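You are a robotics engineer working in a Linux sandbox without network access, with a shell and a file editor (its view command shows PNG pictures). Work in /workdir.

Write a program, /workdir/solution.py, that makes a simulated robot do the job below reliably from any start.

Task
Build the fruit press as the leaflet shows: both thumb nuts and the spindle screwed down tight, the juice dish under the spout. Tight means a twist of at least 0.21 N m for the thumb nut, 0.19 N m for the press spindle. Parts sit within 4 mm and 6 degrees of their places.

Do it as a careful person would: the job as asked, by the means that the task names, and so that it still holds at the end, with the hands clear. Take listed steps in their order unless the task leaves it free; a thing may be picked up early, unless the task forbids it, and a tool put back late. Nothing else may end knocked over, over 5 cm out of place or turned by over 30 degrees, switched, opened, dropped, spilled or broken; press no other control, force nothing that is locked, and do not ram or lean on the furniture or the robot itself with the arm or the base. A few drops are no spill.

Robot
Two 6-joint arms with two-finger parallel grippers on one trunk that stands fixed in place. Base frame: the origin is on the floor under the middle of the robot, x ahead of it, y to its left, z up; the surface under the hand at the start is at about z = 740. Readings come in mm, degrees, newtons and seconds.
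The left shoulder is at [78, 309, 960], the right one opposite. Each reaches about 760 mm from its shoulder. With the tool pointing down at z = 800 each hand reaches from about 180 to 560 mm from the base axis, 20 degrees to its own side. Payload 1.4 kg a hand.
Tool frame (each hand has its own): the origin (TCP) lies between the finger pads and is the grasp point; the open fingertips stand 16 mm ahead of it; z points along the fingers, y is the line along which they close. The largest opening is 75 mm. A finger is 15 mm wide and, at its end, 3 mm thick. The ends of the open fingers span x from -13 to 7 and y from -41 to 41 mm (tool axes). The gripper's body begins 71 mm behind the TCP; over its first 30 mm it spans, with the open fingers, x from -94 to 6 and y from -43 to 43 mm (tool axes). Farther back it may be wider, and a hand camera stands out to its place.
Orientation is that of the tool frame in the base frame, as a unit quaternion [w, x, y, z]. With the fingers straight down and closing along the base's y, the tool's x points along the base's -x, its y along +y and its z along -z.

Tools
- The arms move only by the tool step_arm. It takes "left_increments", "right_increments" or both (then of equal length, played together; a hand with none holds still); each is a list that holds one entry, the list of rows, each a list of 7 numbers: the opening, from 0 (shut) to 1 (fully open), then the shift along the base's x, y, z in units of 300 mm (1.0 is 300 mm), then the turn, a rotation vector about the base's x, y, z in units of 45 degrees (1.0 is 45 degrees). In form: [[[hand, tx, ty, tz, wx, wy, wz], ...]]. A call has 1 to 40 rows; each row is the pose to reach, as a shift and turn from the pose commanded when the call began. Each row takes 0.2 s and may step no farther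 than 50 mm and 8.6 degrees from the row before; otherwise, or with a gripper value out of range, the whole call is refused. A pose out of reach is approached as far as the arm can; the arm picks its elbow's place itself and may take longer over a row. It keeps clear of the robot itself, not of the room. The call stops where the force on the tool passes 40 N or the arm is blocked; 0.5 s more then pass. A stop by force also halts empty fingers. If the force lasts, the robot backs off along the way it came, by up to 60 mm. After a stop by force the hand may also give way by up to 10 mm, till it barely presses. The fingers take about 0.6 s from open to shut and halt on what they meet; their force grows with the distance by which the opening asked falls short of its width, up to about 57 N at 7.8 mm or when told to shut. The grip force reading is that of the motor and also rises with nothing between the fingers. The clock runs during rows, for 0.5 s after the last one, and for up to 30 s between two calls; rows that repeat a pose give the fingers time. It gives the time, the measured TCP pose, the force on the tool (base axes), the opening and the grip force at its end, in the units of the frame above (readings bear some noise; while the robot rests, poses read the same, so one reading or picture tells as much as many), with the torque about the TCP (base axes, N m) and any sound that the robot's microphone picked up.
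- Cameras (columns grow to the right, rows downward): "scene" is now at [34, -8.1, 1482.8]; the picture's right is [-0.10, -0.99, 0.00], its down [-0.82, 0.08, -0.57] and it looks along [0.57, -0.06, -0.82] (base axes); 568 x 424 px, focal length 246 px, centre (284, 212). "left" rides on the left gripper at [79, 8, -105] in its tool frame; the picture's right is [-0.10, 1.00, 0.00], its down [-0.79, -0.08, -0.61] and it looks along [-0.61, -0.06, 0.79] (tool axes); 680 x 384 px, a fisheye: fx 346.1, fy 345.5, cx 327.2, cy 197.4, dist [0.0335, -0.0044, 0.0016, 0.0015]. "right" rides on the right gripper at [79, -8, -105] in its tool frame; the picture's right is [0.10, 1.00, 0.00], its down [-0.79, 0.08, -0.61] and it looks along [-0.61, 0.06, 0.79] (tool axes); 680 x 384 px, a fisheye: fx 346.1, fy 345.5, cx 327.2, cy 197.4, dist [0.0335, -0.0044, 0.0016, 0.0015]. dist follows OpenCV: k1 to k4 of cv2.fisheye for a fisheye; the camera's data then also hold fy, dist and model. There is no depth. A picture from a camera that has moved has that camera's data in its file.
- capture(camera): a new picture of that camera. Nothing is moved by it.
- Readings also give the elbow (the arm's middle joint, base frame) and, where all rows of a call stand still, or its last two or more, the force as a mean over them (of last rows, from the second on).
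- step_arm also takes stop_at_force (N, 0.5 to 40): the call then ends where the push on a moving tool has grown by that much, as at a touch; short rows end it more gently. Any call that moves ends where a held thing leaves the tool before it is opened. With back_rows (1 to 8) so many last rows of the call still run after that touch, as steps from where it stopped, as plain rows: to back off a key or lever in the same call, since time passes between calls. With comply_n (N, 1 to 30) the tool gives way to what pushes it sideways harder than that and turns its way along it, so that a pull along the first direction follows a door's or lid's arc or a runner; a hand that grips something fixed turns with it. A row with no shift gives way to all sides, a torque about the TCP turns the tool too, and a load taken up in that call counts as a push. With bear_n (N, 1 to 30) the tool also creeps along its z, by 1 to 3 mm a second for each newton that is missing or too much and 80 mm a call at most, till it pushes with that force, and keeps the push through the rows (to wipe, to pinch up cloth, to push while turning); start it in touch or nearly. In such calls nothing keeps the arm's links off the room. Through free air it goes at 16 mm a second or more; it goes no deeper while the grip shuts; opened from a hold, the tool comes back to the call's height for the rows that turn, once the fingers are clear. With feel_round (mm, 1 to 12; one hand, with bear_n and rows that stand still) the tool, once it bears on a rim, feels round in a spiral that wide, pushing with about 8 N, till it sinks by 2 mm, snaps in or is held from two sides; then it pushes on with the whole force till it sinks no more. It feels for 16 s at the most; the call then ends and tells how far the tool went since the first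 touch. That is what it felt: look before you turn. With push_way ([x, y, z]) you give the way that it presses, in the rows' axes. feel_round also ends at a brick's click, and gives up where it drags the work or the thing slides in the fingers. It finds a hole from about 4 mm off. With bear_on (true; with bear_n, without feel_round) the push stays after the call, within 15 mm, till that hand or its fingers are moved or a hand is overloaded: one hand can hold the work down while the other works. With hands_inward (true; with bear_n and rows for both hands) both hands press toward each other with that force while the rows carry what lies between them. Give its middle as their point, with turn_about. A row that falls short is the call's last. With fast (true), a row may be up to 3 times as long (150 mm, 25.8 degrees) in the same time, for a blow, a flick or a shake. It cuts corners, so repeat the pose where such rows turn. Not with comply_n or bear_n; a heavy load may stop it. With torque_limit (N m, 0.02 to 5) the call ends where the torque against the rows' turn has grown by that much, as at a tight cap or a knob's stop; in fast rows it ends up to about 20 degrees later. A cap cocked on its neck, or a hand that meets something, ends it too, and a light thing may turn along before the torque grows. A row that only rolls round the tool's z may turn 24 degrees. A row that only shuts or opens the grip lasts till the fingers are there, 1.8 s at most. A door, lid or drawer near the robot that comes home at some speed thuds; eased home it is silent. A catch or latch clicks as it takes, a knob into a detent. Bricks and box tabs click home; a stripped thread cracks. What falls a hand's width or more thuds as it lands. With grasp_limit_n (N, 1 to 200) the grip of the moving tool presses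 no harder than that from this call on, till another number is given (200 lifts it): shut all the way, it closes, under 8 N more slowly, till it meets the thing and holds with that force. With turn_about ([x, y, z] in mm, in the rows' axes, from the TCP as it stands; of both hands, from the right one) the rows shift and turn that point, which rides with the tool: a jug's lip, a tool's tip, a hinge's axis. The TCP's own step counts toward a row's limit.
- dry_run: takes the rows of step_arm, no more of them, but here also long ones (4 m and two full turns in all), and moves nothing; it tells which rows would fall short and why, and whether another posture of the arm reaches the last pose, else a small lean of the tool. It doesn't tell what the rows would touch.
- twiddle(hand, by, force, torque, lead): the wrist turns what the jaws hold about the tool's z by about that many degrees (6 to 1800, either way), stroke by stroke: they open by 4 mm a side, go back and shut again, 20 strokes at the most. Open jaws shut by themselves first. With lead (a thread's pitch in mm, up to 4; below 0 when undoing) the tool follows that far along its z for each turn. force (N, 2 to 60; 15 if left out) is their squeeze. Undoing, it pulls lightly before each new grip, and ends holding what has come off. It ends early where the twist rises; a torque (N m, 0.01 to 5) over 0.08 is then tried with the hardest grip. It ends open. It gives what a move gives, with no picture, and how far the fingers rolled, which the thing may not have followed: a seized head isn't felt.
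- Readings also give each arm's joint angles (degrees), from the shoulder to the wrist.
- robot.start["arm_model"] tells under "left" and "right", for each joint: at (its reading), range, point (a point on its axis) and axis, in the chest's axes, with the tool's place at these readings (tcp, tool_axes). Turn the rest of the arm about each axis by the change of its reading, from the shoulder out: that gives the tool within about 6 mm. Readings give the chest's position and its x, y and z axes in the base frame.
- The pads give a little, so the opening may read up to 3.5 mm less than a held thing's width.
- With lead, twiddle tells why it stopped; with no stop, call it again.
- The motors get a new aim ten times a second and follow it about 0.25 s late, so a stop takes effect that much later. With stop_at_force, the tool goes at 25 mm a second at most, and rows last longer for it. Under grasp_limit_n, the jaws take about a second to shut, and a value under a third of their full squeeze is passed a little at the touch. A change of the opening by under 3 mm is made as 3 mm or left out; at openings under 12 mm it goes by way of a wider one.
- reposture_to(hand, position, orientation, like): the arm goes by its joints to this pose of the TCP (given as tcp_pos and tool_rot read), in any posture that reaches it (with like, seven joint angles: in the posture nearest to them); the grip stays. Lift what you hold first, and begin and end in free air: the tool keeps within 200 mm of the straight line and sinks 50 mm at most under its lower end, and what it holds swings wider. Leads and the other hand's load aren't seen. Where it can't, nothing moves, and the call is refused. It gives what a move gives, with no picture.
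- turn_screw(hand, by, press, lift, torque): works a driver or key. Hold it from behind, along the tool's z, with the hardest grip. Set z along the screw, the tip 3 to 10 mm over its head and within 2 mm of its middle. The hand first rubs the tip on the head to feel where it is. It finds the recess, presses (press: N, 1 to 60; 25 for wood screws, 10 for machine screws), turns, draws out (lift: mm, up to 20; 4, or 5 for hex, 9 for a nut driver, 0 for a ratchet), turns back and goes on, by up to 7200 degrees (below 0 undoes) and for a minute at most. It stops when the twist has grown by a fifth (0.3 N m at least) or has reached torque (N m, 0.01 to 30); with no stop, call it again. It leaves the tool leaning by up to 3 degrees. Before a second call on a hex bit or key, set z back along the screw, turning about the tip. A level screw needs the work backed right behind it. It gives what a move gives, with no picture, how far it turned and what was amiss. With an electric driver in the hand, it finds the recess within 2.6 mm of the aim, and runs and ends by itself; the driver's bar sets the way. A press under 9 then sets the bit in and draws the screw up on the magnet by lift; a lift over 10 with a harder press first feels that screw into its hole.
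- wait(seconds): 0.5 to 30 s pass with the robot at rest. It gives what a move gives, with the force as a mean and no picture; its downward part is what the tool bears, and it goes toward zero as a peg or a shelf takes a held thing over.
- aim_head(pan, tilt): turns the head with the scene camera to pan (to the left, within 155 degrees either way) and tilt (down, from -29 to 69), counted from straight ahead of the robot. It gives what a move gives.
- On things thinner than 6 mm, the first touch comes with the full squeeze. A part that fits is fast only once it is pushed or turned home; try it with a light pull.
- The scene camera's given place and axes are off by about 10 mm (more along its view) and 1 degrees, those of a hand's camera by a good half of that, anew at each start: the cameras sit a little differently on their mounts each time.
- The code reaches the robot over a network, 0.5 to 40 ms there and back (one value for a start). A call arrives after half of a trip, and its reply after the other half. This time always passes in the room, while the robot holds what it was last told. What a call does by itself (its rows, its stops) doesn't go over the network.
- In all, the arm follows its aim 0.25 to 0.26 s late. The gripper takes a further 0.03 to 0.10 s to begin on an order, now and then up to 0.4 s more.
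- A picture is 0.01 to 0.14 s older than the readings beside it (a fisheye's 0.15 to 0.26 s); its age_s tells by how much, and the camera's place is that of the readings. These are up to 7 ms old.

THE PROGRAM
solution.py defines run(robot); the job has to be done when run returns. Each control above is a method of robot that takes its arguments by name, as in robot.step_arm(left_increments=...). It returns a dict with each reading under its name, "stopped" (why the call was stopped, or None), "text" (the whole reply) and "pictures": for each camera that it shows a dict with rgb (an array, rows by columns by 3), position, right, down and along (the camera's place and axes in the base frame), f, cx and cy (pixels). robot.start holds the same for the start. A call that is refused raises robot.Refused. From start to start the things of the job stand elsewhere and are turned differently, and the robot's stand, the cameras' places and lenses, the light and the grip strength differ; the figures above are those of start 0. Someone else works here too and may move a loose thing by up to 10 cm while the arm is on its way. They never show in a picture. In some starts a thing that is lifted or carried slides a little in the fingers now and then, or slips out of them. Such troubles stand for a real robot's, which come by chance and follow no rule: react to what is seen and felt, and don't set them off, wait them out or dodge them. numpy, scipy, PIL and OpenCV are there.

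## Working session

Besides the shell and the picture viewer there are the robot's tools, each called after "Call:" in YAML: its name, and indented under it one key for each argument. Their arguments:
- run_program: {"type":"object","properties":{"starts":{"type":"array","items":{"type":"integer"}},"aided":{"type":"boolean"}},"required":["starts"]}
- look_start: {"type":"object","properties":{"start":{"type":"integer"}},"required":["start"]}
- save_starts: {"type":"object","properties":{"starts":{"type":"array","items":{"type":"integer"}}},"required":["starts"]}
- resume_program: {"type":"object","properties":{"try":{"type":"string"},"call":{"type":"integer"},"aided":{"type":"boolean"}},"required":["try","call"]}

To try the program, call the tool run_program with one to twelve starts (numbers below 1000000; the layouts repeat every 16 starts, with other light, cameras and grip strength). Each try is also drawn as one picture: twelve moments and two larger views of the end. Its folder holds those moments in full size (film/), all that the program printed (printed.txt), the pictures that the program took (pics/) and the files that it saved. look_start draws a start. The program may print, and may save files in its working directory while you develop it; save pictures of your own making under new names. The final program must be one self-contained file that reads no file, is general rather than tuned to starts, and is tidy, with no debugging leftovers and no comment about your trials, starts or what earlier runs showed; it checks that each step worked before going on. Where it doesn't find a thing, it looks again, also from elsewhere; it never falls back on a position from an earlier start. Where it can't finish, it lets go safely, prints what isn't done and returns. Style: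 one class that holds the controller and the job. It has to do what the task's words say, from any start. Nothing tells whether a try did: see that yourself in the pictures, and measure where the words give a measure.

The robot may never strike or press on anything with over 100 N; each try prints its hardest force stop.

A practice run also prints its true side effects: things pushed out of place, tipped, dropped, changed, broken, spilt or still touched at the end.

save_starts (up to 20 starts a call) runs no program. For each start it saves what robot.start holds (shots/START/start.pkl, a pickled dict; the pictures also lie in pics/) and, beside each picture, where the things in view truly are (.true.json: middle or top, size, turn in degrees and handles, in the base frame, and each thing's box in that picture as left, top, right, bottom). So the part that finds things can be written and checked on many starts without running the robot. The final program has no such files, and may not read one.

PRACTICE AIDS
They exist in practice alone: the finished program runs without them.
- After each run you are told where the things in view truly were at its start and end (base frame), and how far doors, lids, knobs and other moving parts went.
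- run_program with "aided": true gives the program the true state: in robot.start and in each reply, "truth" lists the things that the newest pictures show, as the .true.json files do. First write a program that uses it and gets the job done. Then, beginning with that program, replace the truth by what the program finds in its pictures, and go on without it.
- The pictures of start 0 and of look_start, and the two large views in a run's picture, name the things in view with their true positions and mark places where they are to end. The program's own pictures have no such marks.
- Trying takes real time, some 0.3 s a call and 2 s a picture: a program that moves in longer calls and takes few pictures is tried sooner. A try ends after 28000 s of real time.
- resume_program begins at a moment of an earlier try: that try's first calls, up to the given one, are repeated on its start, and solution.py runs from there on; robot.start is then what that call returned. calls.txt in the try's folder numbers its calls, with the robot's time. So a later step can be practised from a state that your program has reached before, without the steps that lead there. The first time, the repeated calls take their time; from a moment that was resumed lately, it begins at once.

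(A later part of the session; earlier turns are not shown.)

```bash
cd /workdir; cat src/f_hands.py
```

```text
    # -- planning a grasp -------------------------------------------------------------------------
    def merit(self, arm, room, poses, opening):
        """How comfortable a series of tool poses is; below zero it cannot be done."""
        postures = [self.posture_for(arm, t) for t in poses]
        least = min(7, min(slack(q) for q in postures) / 2 - 1.5)
        for q in postures:
            least = least if least < 0 else min(least, room(q, opening), max((q[2] - 33) / 2.4, q[2] / 60))
        return least

    def way_in(self, t):
        """The tool poses by which the hand comes to a grasp at t; the first gives a view of it."""
        return [shift(z=30) @ t @ shift(z=-30), shift(z=22) @ t @ shift(z=-10), shift(z=10) @ t, t]

    def at_seat(self, seat, way):
        """The pose of a part that is a step of way (in the press's axes) short of its seat."""
        return self.press() @ shift(*way) @ seat

    def placing(self, arm, room, place, grip, width):
        """The best merit of putting a part in its berth with a grip, and the seat turned to suit."""
        seats = [place.seat @ turn for turn in place.kind.seatings]
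        merits = [self.merit(arm, room, [self.at_seat(seat, way) @ grip for way in place.path[::-1]], width + 5)
                  for seat in seats]
        return max(merits), seats[int(np.argmax(merits))]

    def taking(self, arm, room, sort, grasp, width):
        merit = self.merit(arm, room, [*self.way_in(grasp)[::-1], shift(z=30) @ grasp], width + sort.spare)
        return merit if merit < 0 else min(merit, self.merit(arm, room, [grasp], width + 2))

    def placings(self, place, things, more=(), usable=None):
        """The arms and grips with which a part can be put in a berth, each with its merit and its seat."""
        options = []
        for arm in self.arms:
            room = self.roomer(arm, [*self.obstacles(*things), *more], alone=True)
            for rank, (grip, width, cost) in enumerate(place.kind.grips):
                if usable is None or (arm.side, rank) in usable:
                    merit, seat = self.placing(arm, room, place, grip, width)
                    options += [SimpleNamespace(arm=arm, rank=rank, grip=grip, width=width, room=merit, seat=seat,
                                                cost=cost + 0.01 * abs(lean(grip) - 150))] * int(merit > 0)
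        return options

    def plan_for(self, thing, options, takings, where=None):
        """The option that leaves the most room at both ends and a view of the thing, or None.

        takings remembers the merits of taking the thing; where is a pose to suppose for it.
        """
        where = thing.pose if where is None else where
        sort, solids, best = thing.kind, self.obstacles(thing), None
        rooms = {arm.side: self.roomer(arm, solids, alone=True) for arm in self.arms}
        for option, (number, turn) in itertools.product(options, enumerate(sort.turns)):
            arm, grasp, key = option.arm, where @ turn @ option.grip, (option.arm.side, option.rank, number)
            if key not in takings:
                takings[key] = self.taking(arm, rooms[arm.side], sort, grasp, option.width)
            score = (min(takings[key], option.room) + 0.15 * (takings[key] + option.room) - option.cost
                     - 1.5 / (0.2 + max(takings[key], 0)) + 3 * (arm.side * (where[1, 3] - self.state[1]) > 0))
            if takings[key] > 0 and (best is None or score > best.score):
                eye, points = apply(shift(z=10) @ grasp, arm.mount[:3, 3]), apply(grasp, [(0, 0, 2), (4, 0, 8)])
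                score -= 4 * hidden(solids, np.zeros((0, 4)), eye, points).mean()
                if best is None or score > best.score:
                    best = SimpleNamespace(**vars(option), thing=thing, turn=turn, score=score, merits=(takings[key], option.room))
        return best

    def neighbours(self, place):
        """The solids of the staves that will stand beside a stave's slot."""
        return [s for turn in (-72, -36, 36, 72) if place.kind is STAVE
                for s in placed(STAVE.shape, self.press() @ spin(2, turn) @ place.seat).solids]

    def plan(self, place, things):
        """Choose a part for a berth, and how to take it, so that the other berths can still be filled."""
        later = [b for b in self.open_berths(place.kind) if b is not place]
        takings, table = [{} for _ in things], []
        for goal in [place, *later][:len(things)]:
            options = self.placings(goal, things, self.neighbours(goal) if table else ())
            table.append([self.plan_for(thing, options, known) for thing, known in zip(things, takings)])
        worth = np.array([[plan.score if plan else -30 for plan in plans] for plans in table], float)
        worth[0] *= np.where(worth[0] > -30, 3, 30)
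        return table[0][linear_sum_assignment(worth, maximize=True)[1][0]]

    def slot_order(self, slots):
        """The slots that would be hardest to reach among their neighbours come first, then the far ones."""
        def ease(slot):
            options = self.placings(slot, staves, self.neighbours(slot))
            plans = [self.plan_for(stave, options, known) for stave, known in zip(staves, takings)]
            best = max([plan.room - plan.cost for plan in plans if plan], default=-9)
            return min(best, 3) - 0.001 * (self.press() @ slot.seat)[0, 3]
        staves = self.loose(STAVE)
        takings = [{} for _ in staves]
        return sorted(slots, key=ease)

    def stations(self, thing):
        """Free places on and between the trays, as berths in which to set a thing down; those for standing first."""
        sort, stack, random = thing.kind, stacked(self.obstacles(thing)), np.random.default_rng(len(self.things))
        corners = np.vstack([apply(tray.pose, TRAY.shape.edges[:, :3])[:, :2] for tray in self.trays()])
        for way in sort.lies:
            for spot in random.uniform(corners.min(axis=0), corners.max(axis=0), (250, 2)):
                floor = shift(*spot, self.floor_at((*spot, 0)))
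                rest = floor @ spin(2, random.uniform(0, 360)) @ way.pose
                ground = np.vstack([apply(rest, sort.shape.edges[:, :3])[:, :2], spot])
                if gaps(stack, np.insert(ground, [2, 2], [floor[2, 3] + 12, 0], axis=1)).min() > 11:
                    yield berth(sort, inverse(self.press()) @ rest, 0, [], np.outer((20, 0), UP))

    def relay(self, thing, place, shun=None):
        """A plan for setting a thing down elsewhere, from where it can go on to a berth in one or two moves.

        It is not set down near the thing given as shun.
        """
        sort, takings = thing.kind, {}
        anyhow = [SimpleNamespace(arm=arm, rank=rank, grip=grip, width=width, room=0, cost=0)
                  for arm in self.arms for rank, (grip, width, _) in enumerate(sort.grips)]
        self.plan_for(thing, anyhow, takings)
        usable = {key[:2] for key, merit in takings.items() if merit > 0}
        goals, plans = [self.placings(place, [thing])], []
        for station in self.stations(thing) if usable else ():
            if shun and np.linalg.norm((self.press() @ station.seat - shun.pose)[:2, 3]) < 140:
                continue
            plan = self.plan_for(thing, self.placings(station, [thing], usable=usable), takings)
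            plans += [(plan, self.press() @ station.seat)] * int(plan is not None and plan.room > 0.8)
            if len(plans) == 60:
                break
        uprights = [station for station in self.stations(thing) if lean(station.seat) < 1]
        goals.append([option for station in uprights[::1 + len(uprights) // 6] for option in self.placings(station, [thing])])
        for options in goals:
            onward = [(self.plan_for(thing, options, {}, rest), plan) for plan, rest in plans]
            pairs = [(min(then.score, plan.score + 6), plan) for then, plan in onward if then]
            if pairs:
                return max(pairs, key=lambda pair: pair[0])[1]
        return None

    # -- taking -----------------------------------------------------------------------------------
    def presence(self, view, thing, spread):
        """The fit of a thing near where it is thought to be, with the number of its edge samples that are in sight."""
        model = STANDING if thing.kind is STAVE and lean(thing.pose) < 30 else thing.shape
        others = placed(PRESS, self.press()).solids + self.solids(thing)
        return locate([view], model, thing.pose, spread, others), len(visible_edges(view, model, thing.pose, others))

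    def sight(self, plan, view, spread):
        """Correct the pose of the thing that the hand is about to take; gives the covariance that is left."""
        thing = plan.thing
        for wider in (1, 4):
            found, shown = self.presence(view, thing, wider * spread)
            log("sight", thing.kind.name, found.share, found.count, offset(thing.pose, found.pose)); keep(self, view, "pre", SimpleNamespace(kind=thing.kind, pose=found.pose, seat=None))
            if found.share > min(thing.kind.least - 0.05, 0.5) and found.count >= 10:
                roll = spin(2, bearing((inverse(thing.pose) @ found.pose)[:, 0]) * (thing.kind is SPINDLE))
                thing.pose, plan.grip, plan.seat = found.pose, inverse(roll) @ plan.grip, plan.seat @ roll
                return found.spread
            if shown < 25:
                return spread
        thing.sure = False
        raise Trouble("the %s is not where it was" % thing.kind.name)

    def approach(self, plan):
        """Bring the open hand over a thing, looking at it on the way; tells whether all lies as the plan supposed."""
        arm, thing, sort = plan.arm, plan.thing, plan.thing.kind
        thing.pose = thing.pose @ plan.turn
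        before = thing.pose @ plan.grip
        self.park(self.other(arm))
        self.go(arm, self.way_in(before)[0], min(plan.width + sort.spare, WIDEST))
        view = self.look(arm)
        spread = self.sight(plan, view, doubt_of(sort, thing.pose, 3.5, 3.5, 2, 1, 1, 2.5))
        for other in self.near(thing, 200):
            found, shown = self.presence(view, other, doubt_of(other.kind, other.pose, 4, 4, 2, 1, 1, 2))
            other.sure = shown < 45 or found.share > 0.22
            if shown >= 45 and found.share < .45: log("neighbour", other.kind.name, found.share, shown)
        if (np.abs(offset(before, thing.pose @ plan.grip)) > (8, 8, 8, 12, 12, 12)).any() or not self.all_sure():
            return False
        thing.sure, before = False, thing.pose @ plan.grip
        if self.glide(arm, list(zip(self.way_in(before)[1:3], (6, 4))), stop_at_force=18):
            raise Trouble("the hand met something on its way to the %s" % sort.name)
        self.sight(plan, self.look(arm), 2 * spread + scatter(1, 1, 1, .3, .3, .5))
        thing.sure = (np.abs(offset(before, thing.pose @ plan.grip)) > (5, 5, 5, 9, 9, 9)).any()
        return not thing.sure

    def home_in(self, arm, goal):
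        """Lower the hand to a pose, making up for what the soft joints leave undone."""
        aim = shift(z=-1.5) @ goal
        for _ in range(3):
            if self.glide(arm, [(aim, 2)], stop_at_force=18):
                raise Trouble("the %s hand met something" % arm.name)
            miss = offset(goal, self.hand(arm))[:3]
            log(" home", miss)
            if np.abs(miss - 0.7 * UP).max() < 1.7:
                break
            aim = shift(*np.clip(-0.7 * miss, -4, 4)) @ aim

    def grasp(self, plan):
        """Shut the fingers on the thing that the hand has come to, and lift it."""
        arm, thing, sort = plan.arm, plan.thing, plan.thing.kind
        self.home_in(arm, thing.pose @ plan.grip)
        self.jaws(arm, 0, grasp_limit_n=sort.squeeze)
        pads = plan.grip @ shift(z=8)
        slip = offset(shift(z=8), inverse(self.hand(arm)) @ thing.pose @ pads)
        log("grasp", slip.round(1), "w", arm.opening)
        if not -4 - sort.wobble / 2 < arm.opening - plan.width < 2.5:
            raise Trouble("the fingers missed the %s" % sort.name)
        arm.grip, arm.load = nudge(shift(z=8), slip * (1, 0, 1, 0, 1, 0)) @ inverse(pads), thing
        arm.width, arm.burden = arm.opening, sort.weight
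        self.state[GRIP], self.spread[GRIP], self.spread[:, GRIP] = 0, 0, 0
        self.doubt_grip(arm, 1.5, 1.5, sort.wobble)
        under_spout = sort is DISH and np.linalg.norm(self.astray(arm, LATER_PARTS[-1].seat)[:2]) < 20
        out = shift(*self.press()[:3, 0] * -22 * under_spout) @ self.hand(arm)
        room = self.roomer(arm, self.obstacles())
        higher = [shift(z=lift) @ out for lift in (50, 70, 90)]
        higher = itertools.takewhile(lambda t: self.merit(arm, room, [t], arm.opening) > 1, higher)
        if self.glide(arm, [(out, 3)] * int(under_spout) + [(shift(z=32) @ out, 4)] + [(t, 10) for t in higher]):
            raise Trouble("the %s did not come up" % sort.name)

    def covers(self, other, thing):
        """Whether another thing would be caught if this one were lifted."""
        points = np.vstack([apply(shift(z=lift) @ thing.pose, thing.shape.edges[:, :3]) for lift in range(4, 50, 8)])
        return gaps(stacked(placed(other.shape, other.pose).solids), np.insert(points, 3, 0, axis=1)).min() < 0

    def near(self, thing, reach):
        """The other loose parts within reach of a thing, the nearest first."""
        def distance(other):
            return np.linalg.norm((other.pose - thing.pose)[:2, 3])
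        others = [t for t in self.things if t is not thing and t.seat is None and t.kind.grips]
        return sorted([t for t in others if distance(t) < reach], key=distance)

    def choose(self, place):
        """A plan for the next move towards filling a berth, and whether it leads straight there."""
        things = self.loose(place.kind)
        free = [t for t in things if t.kind is STAVE or not any(self.covers(other, t) for other in self.near(t, 200))]
        fallen = [[thing] for thing in free if lean(thing.pose) > 30]
        for group in filter(None, [*fallen, [thing for thing in free if lean(thing.pose) <= 30]]):
            plan = self.plan(place, group)
            if plan:
                return plan, True
        moves = [(thing, place, None) for thing in free]
        for thing in things:
            others = sorted(self.near(thing, 150), key=lambda other: not self.covers(other, thing))
            moves += [(other, self.open_berths(other.kind)[0], thing) for other in others[:2]]
        for move in moves:
            plan = self.relay(*move)
            if plan:
                return plan, False
        things[0].sure = False
        raise Trouble("no grip suits the %s" % place.kind.name)

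    def fetch(self, place):
        """Take up a part for a berth, first moving it or its neighbours if no grip suits.

        Gives the plan that was followed, or None if there is no such part on the table.
        """
        for _ in range(6):
            if not self.loose(place.kind) or not self.all_sure():
                self.take_stock()
            if not self.loose(place.kind):
                return None
            plan, direct = self.choose(place)
            log("==", "" if direct else "RELAY", plan.thing.kind.name, plan.arm.name, "w", plan.width, "tilt", 180 - lean(plan.grip), "pinch", apply(plan.grip, (0, 0, 8)).round(), "merits", *plan.merits, "at", plan.seat[:2, 3], "t", self.reading["time"])
            if self.approach(plan):
                self.grasp(plan)
                if direct:
                    return plan
                self.set_down(plan.arm, plan.seat)
        raise Trouble("the %s cannot be taken" % place.kind.name)

    def doubt_grip(self, arm, slide, swing, wobble):
        """Allow that the held thing has slid or swung between the pads, or has moved in a way that they resist."""
        carry, wobble = lever(self.grip(arm)[:3, 3] - 8 * UP), min(wobble, arm.load.kind.wobble)
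        self.spread[GRIP, GRIP] += carry @ scatter(slide, min(0.6 * wobble, 1), slide, wobble, swing, wobble) @ carry.T

    def holds(self, arm):
        return arm.load is not None and arm.opening > max(arm.width - 6, 4)

    # -- placing ----------------------------------------------------------------------------------
    def measure(self, arm, view):
        """Find the held thing and the press in the same picture."""
        if not self.holds(arm):
            raise Trouble("the %s has slipped out" % arm.load.kind.name)
        press = self.learn_press(view); s1 = self.last_fit.share, self.last_fit.count
        others = placed(PRESS, self.press()).solids + self.solids(arm.load)
        noise, spread = scatter(.15, .15, .4, .15, .15, .3), self.spread
        found = self.learn(view, arm.load.shape, lambda state: self.held(arm, state), noise, others, 0.5)
        log(" see", view.arm.name[0], press, *s1, found, self.last_fit.share, self.last_fit.count, "grip", self.state[GRIP].round(1), "sd", doubt(self, arm).round(1))
        if not found and (view.arm is arm or len(visible_edges(view, arm.load.shape, self.held(arm), others)) > 40):
            self.spread = spread.copy()
            self.doubt_grip(arm, 4, 8, 6)
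            found = self.learn(view, arm.load.shape, lambda state: self.held(arm, state), noise, others, 0.6)
            log(" wide", found, self.last_fit.share, self.last_fit.count, "grip", self.state[GRIP].round(1))
            self.spread = self.spread if found or view.arm is arm else spread
        keep(self, view, "hover", arm.load)
        return np.array([press, found], int)

    def hand_at(self, arm, seat, way):
        return self.at_seat(seat, way) @ inverse(self.grip(arm))

    def astray(self, arm, seat):
        """How far the held thing is from its seat, in the press's axes."""
        return offset(seat, inverse(self.press()) @ self.held(arm))

    def glance(self, arm):
        """See whether the held thing has slid in the fingers."""
        self.doubt_grip(arm, 1.3, 2.3, min(0.4 * arm.load.kind.wobble, 0.6))
        return self.measure(arm, self.look(arm))

    def bring(self, arm, seat, way):
        """Carry the held thing to a step of way short of its seat."""
        self.go(arm, self.hand_at(arm, seat, way), lifts=(18, 10, 30, 3))
        self.glance(arm)
        self.glide(arm, [(self.hand_at(arm, seat, way), 3)])

    def line_up(self, arm, seat, way, marks):
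        """Measure the held thing, which hovers a step of way short of its seat, from three sides."""
        for _ in range(3):
            found, shun = 0, bearing(self.camera(arm)[:3, 2] - self.camera(arm)[:3, 1])
            for _ in range(2):
                view = self.go_look(self.other(arm), apply(self.at_seat(seat, way), marks), 220, 0, 50, shun=shun)
                found += self.measure(arm, view)
                shun = bearing(view.place[:3, 2])
            aside, found = found[1], found + self.measure(arm, self.look(arm))
            log("lined up", self.astray(arm, seat).round(1))
            if not found.all() or (arm.load.kind is SPINDLE and not aside):
                break
            if (np.abs(self.astray(arm, seat) - np.append(way, (0, 0, 0))) < (7, 7, 9, 4, 4, 10)).all():
                return
            self.park(self.other(arm))
            self.bring(arm, seat, way)
        raise Trouble("the %s is not seen over its place" % arm.load.kind.name)

    def circle_down(self, arm, seat, high, low, sway, trim):
        """Lower the held thing between two heights over its seat, circling a little so that it finds its way."""
        heights = np.linspace(high, low, 6 * round((high - low) / 3) + 1)
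        ways = [sway * flat(60 * k) + height * UP for k, height in enumerate(heights[:-1])] + [low * UP]
        stopped = self.glide(arm, [(self.hand_at(arm, seat, way + trim), 3) for way in ways], stop_at_force=14)
        log("circled", bool(stopped), self.astray(arm, seat).round(1), "trim", trim, "F", self.reading[arm.name + "_contact_force"])
        return self.astray(arm, seat)[:3]

    def enter(self, arm, place, seat):
        """Start the held thing into what receives it, and lower it to where it is let go."""
        rim, hover, inside = place.rim, (place.rim + 8) * UP, place.rim - place.depth
        self.bring(arm, seat, hover)
        for sway in (0.9, 1.4, 2.0, 2.6):
            self.line_up(arm, seat, hover, place.marks)
            self.glide(arm, [(self.hand_at(arm, seat, hover + 5 * UP), 3)])
            trim = np.clip(self.circle_down(arm, seat, rim + 11, rim + 5, sway, np.zeros(3)), -4, 4) * (-0.8, -0.8, 0)
            if self.circle_down(arm, seat, rim + 4, rim - 8, sway, trim)[2] > inside - 1:
                self.circle_down(arm, seat, rim - 8, rim - 11.5, sway, trim)
            self.glance(arm)
            if place.kind.thread:
                self.measure(arm, self.look(self.other(arm)))
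            log("entered", self.astray(arm, seat).round(1), "needs", inside)
            if self.astray(arm, seat)[2] < inside:
                break
            self.glide(arm, [(self.hand_at(arm, seat, hover + 3 * UP), 3)])
            self.doubt_grip(arm, 1, 2, 0.3)
        else:
            raise Trouble("the %s does not go in" % place.kind.name)
        if place.path[-1, 2] == 0:
            legs = [(self.hand_at(arm, seat, 10 * UP), 4), (self.hand_at(arm, seat, -3 * UP), 2)]
            stopped = self.glide(arm, legs, stop_at_force=12)
            log("down", bool(stopped), self.astray(arm, seat).round(1))
            if self.astray(arm, seat)[2] > 8:
                raise Trouble("the %s does not go down" % place.kind.name)

    def slide_in(self, arm, place, seat):
        """Set the held thing down short of its seat and slide it there."""
        aside = place.path[0] * (1, 1, 0)
        self.bring(arm, seat, aside + 10 * UP)
        self.line_up(arm, seat, aside + 10 * UP, place.marks)
        self.glide(arm, [(self.hand_at(arm, seat, aside - 2.5 * UP), 2)], stop_at_force=12)
        aim = -1.0 * UP
        for _ in range(4):
            self.glide(arm, [(self.hand_at(arm, seat, aim), 2)], stop_at_force=12)
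            self.glance(arm)
            self.measure(arm, self.look(self.other(arm)))
            miss = self.astray(arm, seat)[:3]
            log("slid", miss)
            if np.linalg.norm(miss[:2]) < 1.3:
                return
            aim = aim - np.clip(0.8 * miss, -3, 3) * (1, 1, 0)

    def let_go(self, arm):
        """Open the fingers a little and draw them away."""
        thing, arm.burden = arm.load, 0.0
        if thing.kind.weight > 1:
            self.send(arm, [self.posture(arm)] * 3)
        self.jaws(arm, arm.opening + (6 if thing.kind is STAVE else 10))
        thing.pose, arm.load = self.held(arm), None
        self.withdraw(arm)

    def withdraw(self, arm):
        legs = zip(self.way_in(self.hand(arm))[2::-1], (3, 5, 8))
        self.glide(arm, list(itertools.takewhile(lambda leg: slack(self.posture_for(arm, leg[0])) > 0, legs)))

    def set_down(self, arm, seat):
        """Put the held thing on a free place, given in the press's frame."""
        thing = arm.load
        self.park(self.other(arm))
        self.bring(arm, seat, 12 * UP)
        self.glide(arm, [(self.hand_at(arm, seat, -4.5 * UP), 2)], stop_at_force=10)
        log("set down", self.astray(arm, seat).round(1))
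        self.let_go(arm)
        thing.pose[2, 3], thing.sure = (self.press() @ seat)[2, 3], True

    def put_away(self, arm):
        """Set the held thing down on the free place that is nearest to where it was taken from."""
        thing, grip, origin = arm.load, inverse(self.grip(arm)), inverse(self.press()) @ arm.load.pose
        self.glide(arm, [(t, 4) for t in (shift(z=lift) @ self.hand(arm) for lift in (15, 30))
                         if slack(self.posture_for(arm, t)) > 0], stop_at_force=18)
        room = self.roomer(arm, self.obstacles(), alone=True)
        for station in sorted(self.stations(thing), key=lambda s: lean(s.seat) + np.linalg.norm((s.seat - origin)[:2, 3]) / 10):
            merit, seat = self.placing(arm, room, station, grip, arm.opening + 5)
            if merit > 1:
                return self.set_down(arm, seat)
        raise Trouble("there is no place to set the %s down" % thing.kind.name)

    def inspect(self, thing, views):
        """How far a thing lies from its seat, in the press's axes, or None if it is not seen there."""
        for view in views:
            self.learn_press(view)
        start = self.where(thing)
        model = stave_shape(SLOT_DEPTH) if thing.kind is STAVE else thing.shape
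        sizes = (.3, .3, 3, 1.5, 1.5, 1) if thing.kind is STAVE else (2.5, 2.5, 3, 2, 2, 1)
        result = locate(views, model, start, doubt_of(thing.kind, start, *sizes),
                        placed(PRESS, self.press()).solids + self.solids(thing))
        miss = offset(thing.seat, inverse(self.press()) @ result.pose)
        log("inspect", thing.kind.name, result.share, result.count, miss.round(1))
        for view in views: keep(self, view, "after", SimpleNamespace(kind=thing.kind, pose=result.pose, seat=None))
        return miss if result.share > 0.45 and result.count > 18 else None

    def seen_at(self, thing, reach):
        """How far a thing is from its seat, if it is seen there within reach, at once or from two more sides."""
        def good(miss):
            return miss is not None and np.linalg.norm(miss[:2]) < reach and abs(miss[2]) < 5 and max(abs(miss[3:5])) < 6

        miss = self.inspect(thing, [self.look(arm) for arm in self.arms])
        if not good(miss):
            points = apply(self.where(thing), thing.shape.edges[::9, :3] * (1.2, 1.2, 1))
            miss = self.inspect(thing, [self.go_look(arm, points, 210, 0, 45, skip=[thing]) for arm in self.arms])
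        return miss if good(miss) else None

    def sits(self, thing):
        return self.seen_at(thing, 3.0 if thing.kind is DISH else 10 if thing.kind is HOOP else 4.5) is not None

    def centre(self, hoop):
        """Where the staves lean to one side, take the hoop together with one of them and shift it to the middle."""
        for _ in range(4):
            miss = self.seen_at(hoop, 10)
            if miss is None:
                raise Trouble("the hoop is not seen on the staves")
            if np.linalg.norm(miss[:2]) < 2.3:
                return
            choices = []
            for arm in self.arms:
                room = self.roomer(arm, self.obstacles(hoop), alone=True)
                grasps = [self.press() @ hoop.seat @ turn @ grip for turn in ROUND for grip, _, _ in HOOP.grips]
                choices += [(self.merit(arm, room, self.way_in(t), 36) - 0.02 * (180 - lean(t)), arm, t) for t in grasps]
            _, arm, grasp = max(choices, key=lambda choice: choice[0])
            log("CENTRE", arm.name, _, 180 - lean(grasp))
            grasp, aside = inverse(self.press()) @ grasp, miss[:3] * (1, 1, 0)
            self.park(self.other(arm))
            self.go(arm, self.way_in(self.at_seat(grasp, aside))[0], 36)
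            self.learn_press(self.look(arm))
            self.glide(arm, list(zip(self.way_in(self.at_seat(grasp, aside))[1:3], (6, 4))), stop_at_force=14)
            self.home_in(arm, self.at_seat(grasp, aside))
            self.jaws(arm, 0, grasp_limit_n=12)
            log(" w", arm.opening)
            self.glide(arm, [(self.at_seat(grasp, -0.15 * aside - UP), 0.5)], stop_at_force=14)
            log(" at", offset(self.at_seat(grasp, 0 * UP), self.hand(arm)))
            self.jaws(arm, 32)
            self.withdraw(arm)
        raise Trouble("the hoop does not stay in the middle")
```

```bash
cd /workdir; cat src/f_find.py; cat src/z_run.py
```

```text
    # -- finding the press ------------------------------------------------------------------------
    def spot_press(self, pan):
        """The fit of the press at the greenest place that the head sees."""
        self.note(self.robot.aim_head(pan=pan, tilt=55))
        time.sleep(0.3)
        picture = self.robot.capture(camera="scene")["pictures"]["scene"]
        view = make_view(picture, given_place(picture))
        green = (view.soft[..., 1] - view.soft[..., 0]) / (view.soft.mean(axis=2) + 20)
        row, column = np.unravel_index(cv2.GaussianBlur(np.minimum(green, 0.3), (0, 0), 7).argmax(), green.shape)
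        middle = on_level(view, (column, row), BLOCK_HEIGHT - 10) + 8 * UP
        return max((locate([view], PRESS, shift(*middle) @ spin(2, yaw), scatter(9, 9, 9, 1, 1, 6), tries=1)
                    for yaw in range(0, 360, 15)), key=lambda f: f.count)

    def calibrate(self, arm, settled):
        """Learn the arm's errors from views of the press; tells in how many it was found."""
        found = 0
        for swing, slant, distance in CALIBRATION:
            view = self.go_look(arm, self.press()[:3, 3] + 3 * UP, distance, swing * arm.side, slant)
            self.learn_fingers(view)
            if not settled and not found:
                ways = [locate([view], PRESS, self.press() @ half, scatter(16, 16, 12, 2, 2, 3)) for half in HALVES]
                self.state[3] += 180 * (ways[1].count > ways[0].count)
                log("halves", [(f.share, f.count) for f in ways])
            found += self.learn_press(view)
            log("cal", arm.name, self.last_fit.share, self.last_fit.count)
        self.park(arm)
        return found

    def find_press(self):
        """Find the press with the head, then measure it and the arms with the hands' cameras."""
        for pan in (0, 20, -20):
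            spot = self.spot_press(pan)
            log("spot", spot.share, spot.count, spot.pose[:3, 3], bearing(spot.pose[:, 0]))
            if spot.share < 0.35:
                continue
            self.state[[0, 1, 3]] = *spot.pose[:2, 3], bearing(spot.pose[:, 0])
            self.spread[[0, 1, 3], [0, 1, 3]] += 15 ** 2, 15 ** 2, 2 ** 2
            self.unseen = placed(UNSEEN, shift(*self.state[:3])).solids
            if self.calibrate(self.right, False) > 2 and self.calibrate(self.left, True) > 2:
                log("state", self.state[:6], self.state[6:42].reshape(-1, 6))
                return
        raise Trouble("the press is not to be seen")

    # -- finding the parts ------------------------------------------------------------------------
    def table(self):
        return self.state[2] + TABLE

    def all(self, *sorts):
        return [thing for thing in self.things if any(thing.kind is sort for sort in sorts)]

    def loose(self, sort):
        return [thing for thing in self.all(sort) if thing.seat is None]

    def all_sure(self):
        return all(thing.sure for thing in self.things)

    def trays(self):
        return self.all(TRAY, RACK, CADDY)

    def floor_at(self, points):
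        """The height of the table, the tray or the press's board there."""
        floors = [(self.press() @ shift(-35.8), (108.8, 123.6), BOARD - TABLE)]
        floors += [(tray.pose, (151, 137), TRAY_FLOOR) for tray in self.trays()]
        points = np.insert(np.asarray(points)[..., :2], 2, self.table(), axis=-1)
        return self.table() + np.max([height * (np.abs(apply(inverse(t), points)[..., :2]) < size).all(axis=-1)
                                      for t, size, height in floors], axis=0)

    def confirm(self, views, model, start, spread, others):
        """Fit a shape in the three views that show it best."""
        def worth(view):
            return len(visible_edges(view, model, start, others)) / np.linalg.norm(view.place[:3, 3] - start[:3, 3])
        return locate(sorted(views, key=worth)[:-4:-1], model, start, spread, others)

    def leads(self, sort, views):
        """The places where something of the tint and the size of a kind lies, each with its lie, likeliest first."""
        known = placed(FRAME, self.press()).solids + self.solids(*self.trays())
        masks, leads = [clear_pixels(view, known, self.table() + 4) for view in views], []
        floors = np.full(GRID.shape[:2], self.table() + 3) if sort is TRAY else self.floor_at(GRID)
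        searches = [(way, tint_map(sort.tint), (0, 4, 13)) for way in sort.lies]
        for way, measure, bands in searches + [(STAVE.lies[1], plainness, (-4, -4, 4))] * (sort is STAVE):
            value, seen = top_view(views, masks, floors + way.level, measure)
            if sort is TRAY:
                value = np.clip(value, *np.percentile(value[seen > 0], (25, 85)))
            leads += [(merit, place, way) for merit, place in spots(value, seen, sort.shape, way, 4 if sort is not STAVE else 6, bands)]
        return [lead[1:] for lead in sorted(leads, key=lambda lead: -lead[0])]

    def guesses(self, sort, views, askew):
        """Fits of a kind of thing at the places where one may lie, each with its lie, the best first.

        With askew, it is supposed to rest partly on a rim or on something else.
        """
        others, fits = placed(PRESS, self.press()).solids + self.solids(), []
        for place, way in self.leads(sort, views):
            if sort is TRAY and any(np.linalg.norm(place[:2, 3] - t.pose[:2, 3]) < 250 for t in self.trays()):
                continue
            place = shift(z=self.table() if sort is TRAY else self.floor_at(place[:3, 3]) + 7 * askew) @ place
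            starts = [place @ spin(2, 360 * k / way.guesses) @ way.pose for k in range(way.guesses)]
            sizes = (6, 6, 1, .2, .2, 1.5) if sort is TRAY else (4, 4, 2, 1.5, 1.5, 3.5 + way.guesses / 4)
            sizes = np.add(sizes, np.multiply(askew, (1, 1, 3, 4, 4, 1)))
            fits.append((max((self.confirm(views, sort.sought, start, doubt_of(sort, start, *sizes), others)
                              for start in starts), key=evidence), way))
            if beyond_doubt(sort, fits[-1][0]):
                break
        log("hunt", sort.name, "askew" * askew, " ".join("%.2f/%d" % (f.share, f.count) for f, _ in sorted(fits, key=lambda f: -evidence(f[0]))[:4]))
        return sorted(fits, key=lambda pair: -evidence(pair[0]))

    def look_round(self, point, distance):
        """Pictures of a point on the table from three sides."""
        arm = self.left if point[1] > self.state[1] else self.right
        self.park(self.other(arm))
        views = [self.go_look(arm, point, distance, swing, slant) for swing, slant in ((0, 20), (45, 35), (-45, 35))]
        for view in views: keep(self, view, "seek")
        return views

    def closer(self, sort, guess):
        """The fit of a thing in pictures from near by, or None if they don't bear the guess out."""
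        views = self.look_round(apply(guess.pose, sort.shape.edges[:, :3]).mean(axis=0), 220)
        others, spread = placed(PRESS, self.press()).solids + self.solids(), doubt_of(sort, guess.pose, 3, 3, 2, 2, 2, 3)
        found = self.confirm(views, sort.sought, guess.pose, spread, others)
        fits = [locate([view], sort.sought, found.pose, spread / 3, others) for view in views]
        count = sum(f.count for f in fits)
        log("closer", found.share, [(round(f.share, 2), f.count) for f in fits])
        return found if count > 50 and count > sort.least * sum(f.count / max(f.share, 0.01) for f in fits) else None

    def hunt(self, sort, views):
        """Look through the views for a thing of a kind that is not known yet, and note it if it is there."""
        fits = self.guesses(sort, views, False)
        if sort is not TRAY and not beyond_doubt(sort, fits[0][0]):
            fits = sorted(fits + self.guesses(sort, views, True), key=lambda pair: -evidence(pair[0]))
        tried = []
        for found, way in fits:
            if len(tried) == 3 or any(np.linalg.norm(found.pose[:3, 3] - point) < 12 for point in tried):
                continue
            tried.append(found.pose[:3, 3])
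            if not beyond_doubt(sort, found):
                found = self.closer(sort, found) if sort is not TRAY and found.share > 0.33 else None
            if found:
                floor = self.table() if sort is TRAY else self.floor_at((found.pose @ inverse(way.pose))[:3, 3])
                if found.pose[2, 3] < floor + way.pose[2, 3] + 4:
                    found.pose[2, 3] = floor + way.pose[2, 3]
                self.things.append(new_thing(sort, found.pose))
                log("   at", found.pose[:3, 3], "lean", lean(found.pose))
                return True
        return False

    def survey(self, arm):
        """Pictures of the arm's side of the table."""
        self.park(self.other(arm))
        middle = np.append(self.state[:2], self.table())
        middle[:2] += 25 * flat(120 * self.surveys)[:2] * (self.surveys > 0)
        views = [self.go_look(arm, middle + (ahead, aside * arm.side, 0), distance, swing * arm.side, slant)
                 for ahead, aside, distance, swing, slant in SURVEY]
        for view in views: keep(self, view, "survey")
        return views

    def staves_in(self, tray, views):
        """The pose of a tray as its staves tell it, and the poses of the staves that stand in its pockets."""
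        others = placed(PRESS, self.press()).solids + self.solids(*self.trays())
        model = join(TRAY.shape, *(placed(STANDING, pocket) for pocket in POCKETS))
        rack = self.confirm(views, model, tray.pose, scatter(3, 3, 1, .2, .2, .7), others).pose
        rack[2, 3], staves = tray.pose[2, 3], []
        for pocket in POCKETS:
            beside = [s for other in POCKETS if other is not pocket for s in placed(STANDING, rack @ other).solids]
            upright, leaning = (self.confirm(views, STANDING, rack @ pocket, scatter(1, 1, .5, tilt, tilt, .5),
                                             others + beside) for tilt in (0.7, 3.5))
            if leaning.share > max(upright.share + 0.12, 0.55) and leaning.count > 40:
                staves.append(leaning.pose)
            elif upright.share > 0.45 and upright.count > 20:
                staves.append(rack @ pocket)
            LOGF[-1] += " %.2f,%.2f" % (upright.share, leaning.share)
        return rack, staves

    def take_stock(self):
        """Find the leaflet, the trays and all the parts that are not in the press yet."""
        self.unseen = placed(UNSEEN, shift(*self.state[:3])).solids
        self.losses += [thing.pose[:2, 3] for thing in self.things if not thing.sure]
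        views = self.survey(self.right) + self.survey(self.left)
        for point in self.losses[-2:]:
            views += self.look_round(np.append(point, self.table()) + 30 * flat(120 * self.surveys), 280)
        self.surveys += 1
        self.stock_from(views)
        if all(len(self.all(sort)) >= count for sort, count in PARTS):
            self.losses = []

    def stock_from(self, views):
        self.things = [thing for thing in self.things if thing.seat is not None]
        guess = shift(self.state[0] + 140, self.state[1], self.table())
        found = self.confirm(views, LEAFLET.shape, guess, scatter(15, 25, 1, .3, .7, 3), placed(PRESS, self.press()).solids)
        log("leaflet", found.share, offset(guess, found.pose))
        self.things.append(new_thing(LEAFLET, found.pose if found.share > 0.6 else guess))
        if not (self.hunt(TRAY, views) and self.hunt(TRAY, views)):
            raise Trouble("a tray is not to be seen")
        trays = sorted(self.trays(), key=lambda tray: -tray.pose[1, 3])
        for tray in trays:
            tray.pose, tray.kind, tray.shape = tray.pose @ HALVES[int(tray.pose[0, 0] < 0)], CADDY, CADDY.shape
        log("pockets")
        rack, (place, staves) = max(((tray, self.staves_in(tray, views)) for tray in trays), key=lambda t: len(t[1][1]))
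        rack.pose, rack.kind, rack.shape = place if staves else rack.pose, RACK, RACK.shape
        self.things += [new_thing(STAVE, stave) for stave in staves]
        for sort, count in PARTS:
            while len(self.all(sort)) < count and self.hunt(sort, views):
                pass
        self.unseen = []
def run(robot):
    FruitPress(robot).run()
```

```bash
cd /workdir; grep -n -B9 -A8 "TROUBLE a pose" runs/043_start44/out.txt | cut -c1-170; echo; grep -n -B6 -A10 "left the tool" runs/043_start38/out.txt | cut -c1-170; echo; grep -n -B9 -A2 "TROUBLE the fingers" runs/043_start41/out.txt | cut -c1-170
```

```text
197- see l True 0.78 67 True 0.69 34 grip [-1.4 -0.2 -0.2  0.1 -0.1 -0.1] sd [1.1 1.7 0.8] #95
198-entered [-0.2  0.3  6.2  0.2 -0.   0.2] needs 9.30
199-inspect stave 0.82 115 [-0.1  0.  -0.8 -0.3  0.2  0.6] #96 #97
200-CHECK s9 call 346 t 619.30
201-==  stave left w 9 tilt 30.00 pinch [ 0.  0. 78.] merits 3.22 5.00 at [-50.   0.] t 619.30
202-sight stave 0.78 53 [ 0.51 -0.62  0.48  0.19  2.66  1.8 ] #98
203-sight stave 0.76 52 [-0.8  -0.11  0.64 -0.28  1.07 -0.25] #99
204- home [-0.7  -0.77 -0.39]
205-grasp [-3.1 -0.8 -3.8  0.1  0.1 -0.2] w 8.20
206:TROUBLE a pose is out of reach t 637.80
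207- see l False 0.00 0 True 0.84 54 grip [-1.4 -0.8  1.8  0.5 -0.7 -0.4] sd [0.8 1.  1. ] #100
208-set down [ 1.  -0.6  0.2 -0.1 -0.2 -0.1]
209-==  stave left w 9 tilt 30.00 pinch [ 0.  0. 78.] merits 7 5.02 at [-50.   0.] t 650.60
210-sight stave 0.84 46 [-0.68  0.2  -1.34  0.06  0.42 -2.11] #101
211-sight stave 0.84 57 [ 1.06  0.49 -0.67  0.06 -0.09 -3.73] #102
212- home [-0.02 -0.63 -2.84]
213- home [-0.42 -0.34 -2.64]
214- home [-0.37 -0.34 -1.43]

377- w 28.30 span 180.00 False twist -0.04 0.08 rest 3.75 pinch [-0.7 -0.5 -2.4] F [-6.1, 3.8, 0.4]
378- w 28.30 span 180.00 False twist -0.02 0.05 rest 3.12 pinch [-0.2 -0.2 -0.5] F [-1.8, 1.2, 0.3]
379- w 28.30 span 180.00 False twist 0.07 0.07 rest 2.50 pinch [-0.2  0.2 -0.3] F [-2.6, 2.0, 0.5]
380- w 28.30 span 180.00 False twist -0.01 0.10 rest 1.88 pinch [ 0.1  0.4 -1.5] F [-7.1, 4.3, 0.6]
381- w 28.30 span 180.00 False twist -0.01 0.10 rest 1.25 pinch [-0.7 -0.2 -1. ] F [-5.3, 2.8, 1.4]
382- w 28.30 span 180.00 False twist -0.01 0.06 rest 0.62 pinch [-0.7 -0.7 -0.3] F [-1.5, 1.7, -0.3]
383:   [756 step_arm stopped=stopped in row 15 (left hand): the held thing left the tool; the commanded pose is now the measured one] stopped in row 15 (left hand): the h
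384- w 28.30 span 180.00 True twist 0.02 -0.02 rest 0.00 pinch [ 17.9 -17.7   5.8] F [-0.8, 0.2, -1.7]
385- w 28.30 span 11.00 False twist -0.02 0.82 rest 0.00 pinch [-4.9  3.2 -0.6] F [-0.7, 0.4, 0.2]
386- w 28.30 span 11.00 False twist -0.07 0.73 rest 0.00 pinch [-5.   3.1 -1. ] F [-2.2, -0.3, -0.5]
387- w 28.30 span 11.00 False twist -0.14 0.64 rest 0.00 pinch [-5.2  2.6 -1.1] F [-2.2, 1.3, 0.6]
388-inspect thumb nut 0.90 44 [ 0.1  0.5 -0.1  0.9 -0.4 -0. ] #185 #186
389-CHECK s15 call 773 t 1567.70
390-==  spindle right w 24 tilt 90.00 pinch [-17.   0.   0.] merits 7 7 at [0. 0.] t 1567.70
391-sight spindle 0.27 26 [ 8.64  7.42 -1.85 -4.23  0.56  0.1 ] #187
392-sight spindle 0.39 42 [ 9.47 12.59 -7.   63.21 27.01 -2.1 ] #188
393-TROUBLE the spindle is not where it was t 1576.20 #189 #190 #191 #192 #193 #194 #195 #196 #197 #198 #199

397-inspect thumb nut 0.88 74 [-0.4  0.5  0.2  1.4  0.5 -0.1] #188 #189
398-CHECK s15 call 792 t 1539.10
399-==  spindle right w 24 tilt 90.00 pinch [-17.   0.   0.] merits 7 7 at [0. 0.] t 1539.10
400-sight spindle 0.77 88 [ 0.94 -0.34 -2.08 -1.27 -2.68  0.17] #190
401-sight spindle 0.70 73 [-0.04 -1.12  0.75 -0.68 -1.04 -0.46] #191
402- home [-1.98  0.05 -2.77]
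403- home [-0.23 -0.11 -1.26]
404- home [-0.8  -0.05 -1.65]
405-grasp [-1.1  0.2 -0.6 -0.1 -0.1  0. ] w 0.00
406:TROUBLE the fingers missed the spindle t 1556.10 #192 #193 #194 #195 #196 #197 #198 #199 #200 #201 #202
407-leaflet 0.69 [ 26.87 -62.76  -0.92  -0.18   0.12   0.8 ]
408-hunt tray  0.74/174
```

```bash
cd /workdir; grep -n -B16 -A22 "TROUBLE the juice dish does not" runs/043_start36/out.txt | cut -c1-150 | grep -v hunt; echo; grep -n -B16 -A1 "TROUBLE the juice dish does not" runs/043_start53/out.txt | cut -c1-150
```

```text
449-sight juice dish 1.00 48 [-0.12  0.02 -0.43  0.12  0.54 -0.01] #221
450- home [-0.68  0.67 -1.37]
451- home [0.99 0.1  0.1 ]
452-grasp [ 0.9  0.2 -0.9 -0.1  0.  -0.1] w 55.30
453- see l True 0.78 124 True 0.74 34 grip [-0.   0.2  0.  -0.1  1.5 -0. ] sd [1.  0.8 0.9] #222
454- see l True 0.93 52 True 0.52 28 grip [ 1.2 -0.   0.9 -0.1  4.3  0.2] sd [0.6 0.6 0.8] #223
455- see r True 0.76 198 False 0.65 11 grip [ 1.2 -0.   0.9 -0.1  4.3  0.2] sd [0.6 0.6 0.9] #224
456- see r True 0.77 206 False 0.65 11 grip [ 1.2 -0.   0.9 -0.1  4.3  0.2] sd [0.6 0.6 0.9] #225
457- see l True 0.78 40 False 0.49 23 grip [ 1.2 -0.   0.9 -0.1  4.3  0.2] sd [0.6 0.6 0.8]
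458- wide True 0.64 35 grip [ 1.5 -0.4  2.8  0.3  5.9  0.4] #226
459-lined up [-17.4   0.    8.3   0.8  -1.6  -0.3]
460- see l True 0.71 17 True 0.63 29 grip [ 1.6 -0.6  2.8  0.6  5.8  0.7] sd [0.7 0.6 0.8] #227
461- see r True 0.78 176 False 0.64 9 grip [ 1.6 -0.6  2.8  0.6  5.8  0.7] sd [0.7 0.6 0.8] #228
462-slid [-0.96  0.81  0.31]
463-inspect juice dish 0.88 86 [-3.7 -0.4  0.6  0.2  0.2  0. ] #229 #230
464-inspect juice dish 0.76 85 [-3.6 -1.2 -0.3 -0.7  0.1  0. ] #231 #232
465:TROUBLE the juice dish does not sit in its place t 1887.30 #233 #234 #235 #236 #237 #238 #239 #240 #241 #242 #243
466-leaflet 0.64 [14.98 25.83 -0.62 -0.29  0.16  0.17]
468-   at [ 390.76 -391.78  741.12] lean 0.20
470-   at [397.66 216.3  741.12] lean 0.02
471-pockets 0.06,0.07 0.02,0.05 0.04,0.04 0.04,0.04 0.06,0.08 0.07,0.10 0.05,0.10 0.02,0.01 0.02,0.07 0.05,0.11 0.08,0.10 0.03,0.08 0.01,0.02 0.02,0.0
473-   at [322.77 -98.29 756.32] lean 0.55
474-==  juice dish right w 55 tilt 20.00 pinch [ 0.  0. 25.] merits 7 7 at [-107.    0.] t 1939.60
475-sight juice dish 0.93 39 [ 0.01 -0.03  1.15  0.04  0.03  0.  ] #244
476-sight juice dish 0.93 39 [ 0.26 -0.39 -0.16  0.58  0.2   0.04] #245
477- home [0.88 1.18 0.71]
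478-grasp [ 0.5  0.7 -1.4 -0.2  0.1 -0.1] w 54.30
479- see r True 0.80 80 True 0.58 26 grip [-0.5 -0.2 -0.5 -0.2 -0.4 -0.1] sd [0.9 0.8 0.8] #246
480- see r True 0.84 66 True 0.67 30 grip [-0.5 -0.  -0.5 -0.4 -0.5 -0.2] sd [0.8 0.7 0.8] #247
481- see l True 0.67 80 True 0.54 15 grip [-0.6  0.1 -0.  -0.5 -0.5 -0.2] sd [0.6 0.6 0.5] #248
482-   [952 step_arm stopped=None] left hand out of reach, approached as far as the arm can: row 36 (row 36: the arm would meet the robot's body; shor
483-late left [26.71 18.84 31.38 -5.77 -0.9   4.03]
484- see l True 0.61 73 True 0.54 15 grip [-0.8  0.   0.1 -0.4 -0.6 -0.2] sd [0.5 0.6 0.4] #249
485- see r True 0.81 64 True 0.56 25 grip [-0.7  0.1  0.1 -0.5 -0.5 -0.2] sd [0.4 0.5 0.4] #250
486-lined up [-19.3   0.4   9.1   0.2   0.4  -0.2]
487- see r True 0.72 43 True 0.61 23 grip [-0.8  0.1 -0.1 -0.4 -0.7 -0.2] sd [0.7 0.7 0.7] #251

464-lined up [-18.6  -2.3   6.1  -0.4   0.2   0.1]
465- see l True 0.69 61 False 0.49 19 grip [0.4 0.2 0.  0.1 0.8 0. ] sd [1.5 0.8 1.4]
466- wide True 0.63 26 grip [ -6.7   0.2  -5.4   0.1 -18.9   0.2] #236
467- see r True 0.81 59 False 0.30 11 grip [ -6.7   0.2  -5.4   0.1 -18.9   0.2] sd [0.7 0.6 0.8] #237
468-slid [-9.36  2.51  1.57]
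469- see l True 0.71 95 True 0.67 28 grip [ -7.4   0.   -6.8   0.  -17.5   0.4] sd [1.  0.7 0.6] #238
470- see r True 0.81 59 True 0.76 28 grip [ -7.1  -0.   -6.4   0.1 -16.3   0.5] sd [0.6 0.4 0.5] #239
471-slid [ 3.19 -1.22  5.  ]
472- see l True 0.70 92 True 0.68 28 grip [ -7.   -0.1  -6.4   0.2 -16.2   0.6] sd [1.  0.6 0.5] #240
473- see r True 0.79 58 True 0.79 30 grip [ -7.1  -0.1  -6.2   0.2 -16.    0.6] sd [0.6 0.4 0.4] #241
474-slid [ 2.99 -0.39  4.57]
475- see l True 0.67 88 True 0.68 28 grip [ -6.9  -0.2  -6.3   0.3 -15.9   0.7] sd [1.  0.6 0.5] #242
476- see r True 0.81 59 True 0.71 27 grip [ -6.9  -0.2  -6.1   0.4 -15.6   0.7] sd [0.6 0.4 0.4] #243
477-slid [ 3.05 -0.42  4.36]
478-inspect juice dish 0.95 80 [ 3.6 -0.3  0.7  0.5 -0.4 -0. ] #244 #245
479-inspect juice dish 0.92 91 [ 3.5 -0.   0.5  1.  -0.2  0.1] #246 #247
480:TROUBLE the juice dish does not sit in its place t 2071.10 #248 #249 #250 #251 #252 #253 #254 #255 #256 #257 #258
481-leaflet 0.70 [  7.96 -34.57   0.39  -0.19  -0.11  -0.56]
```

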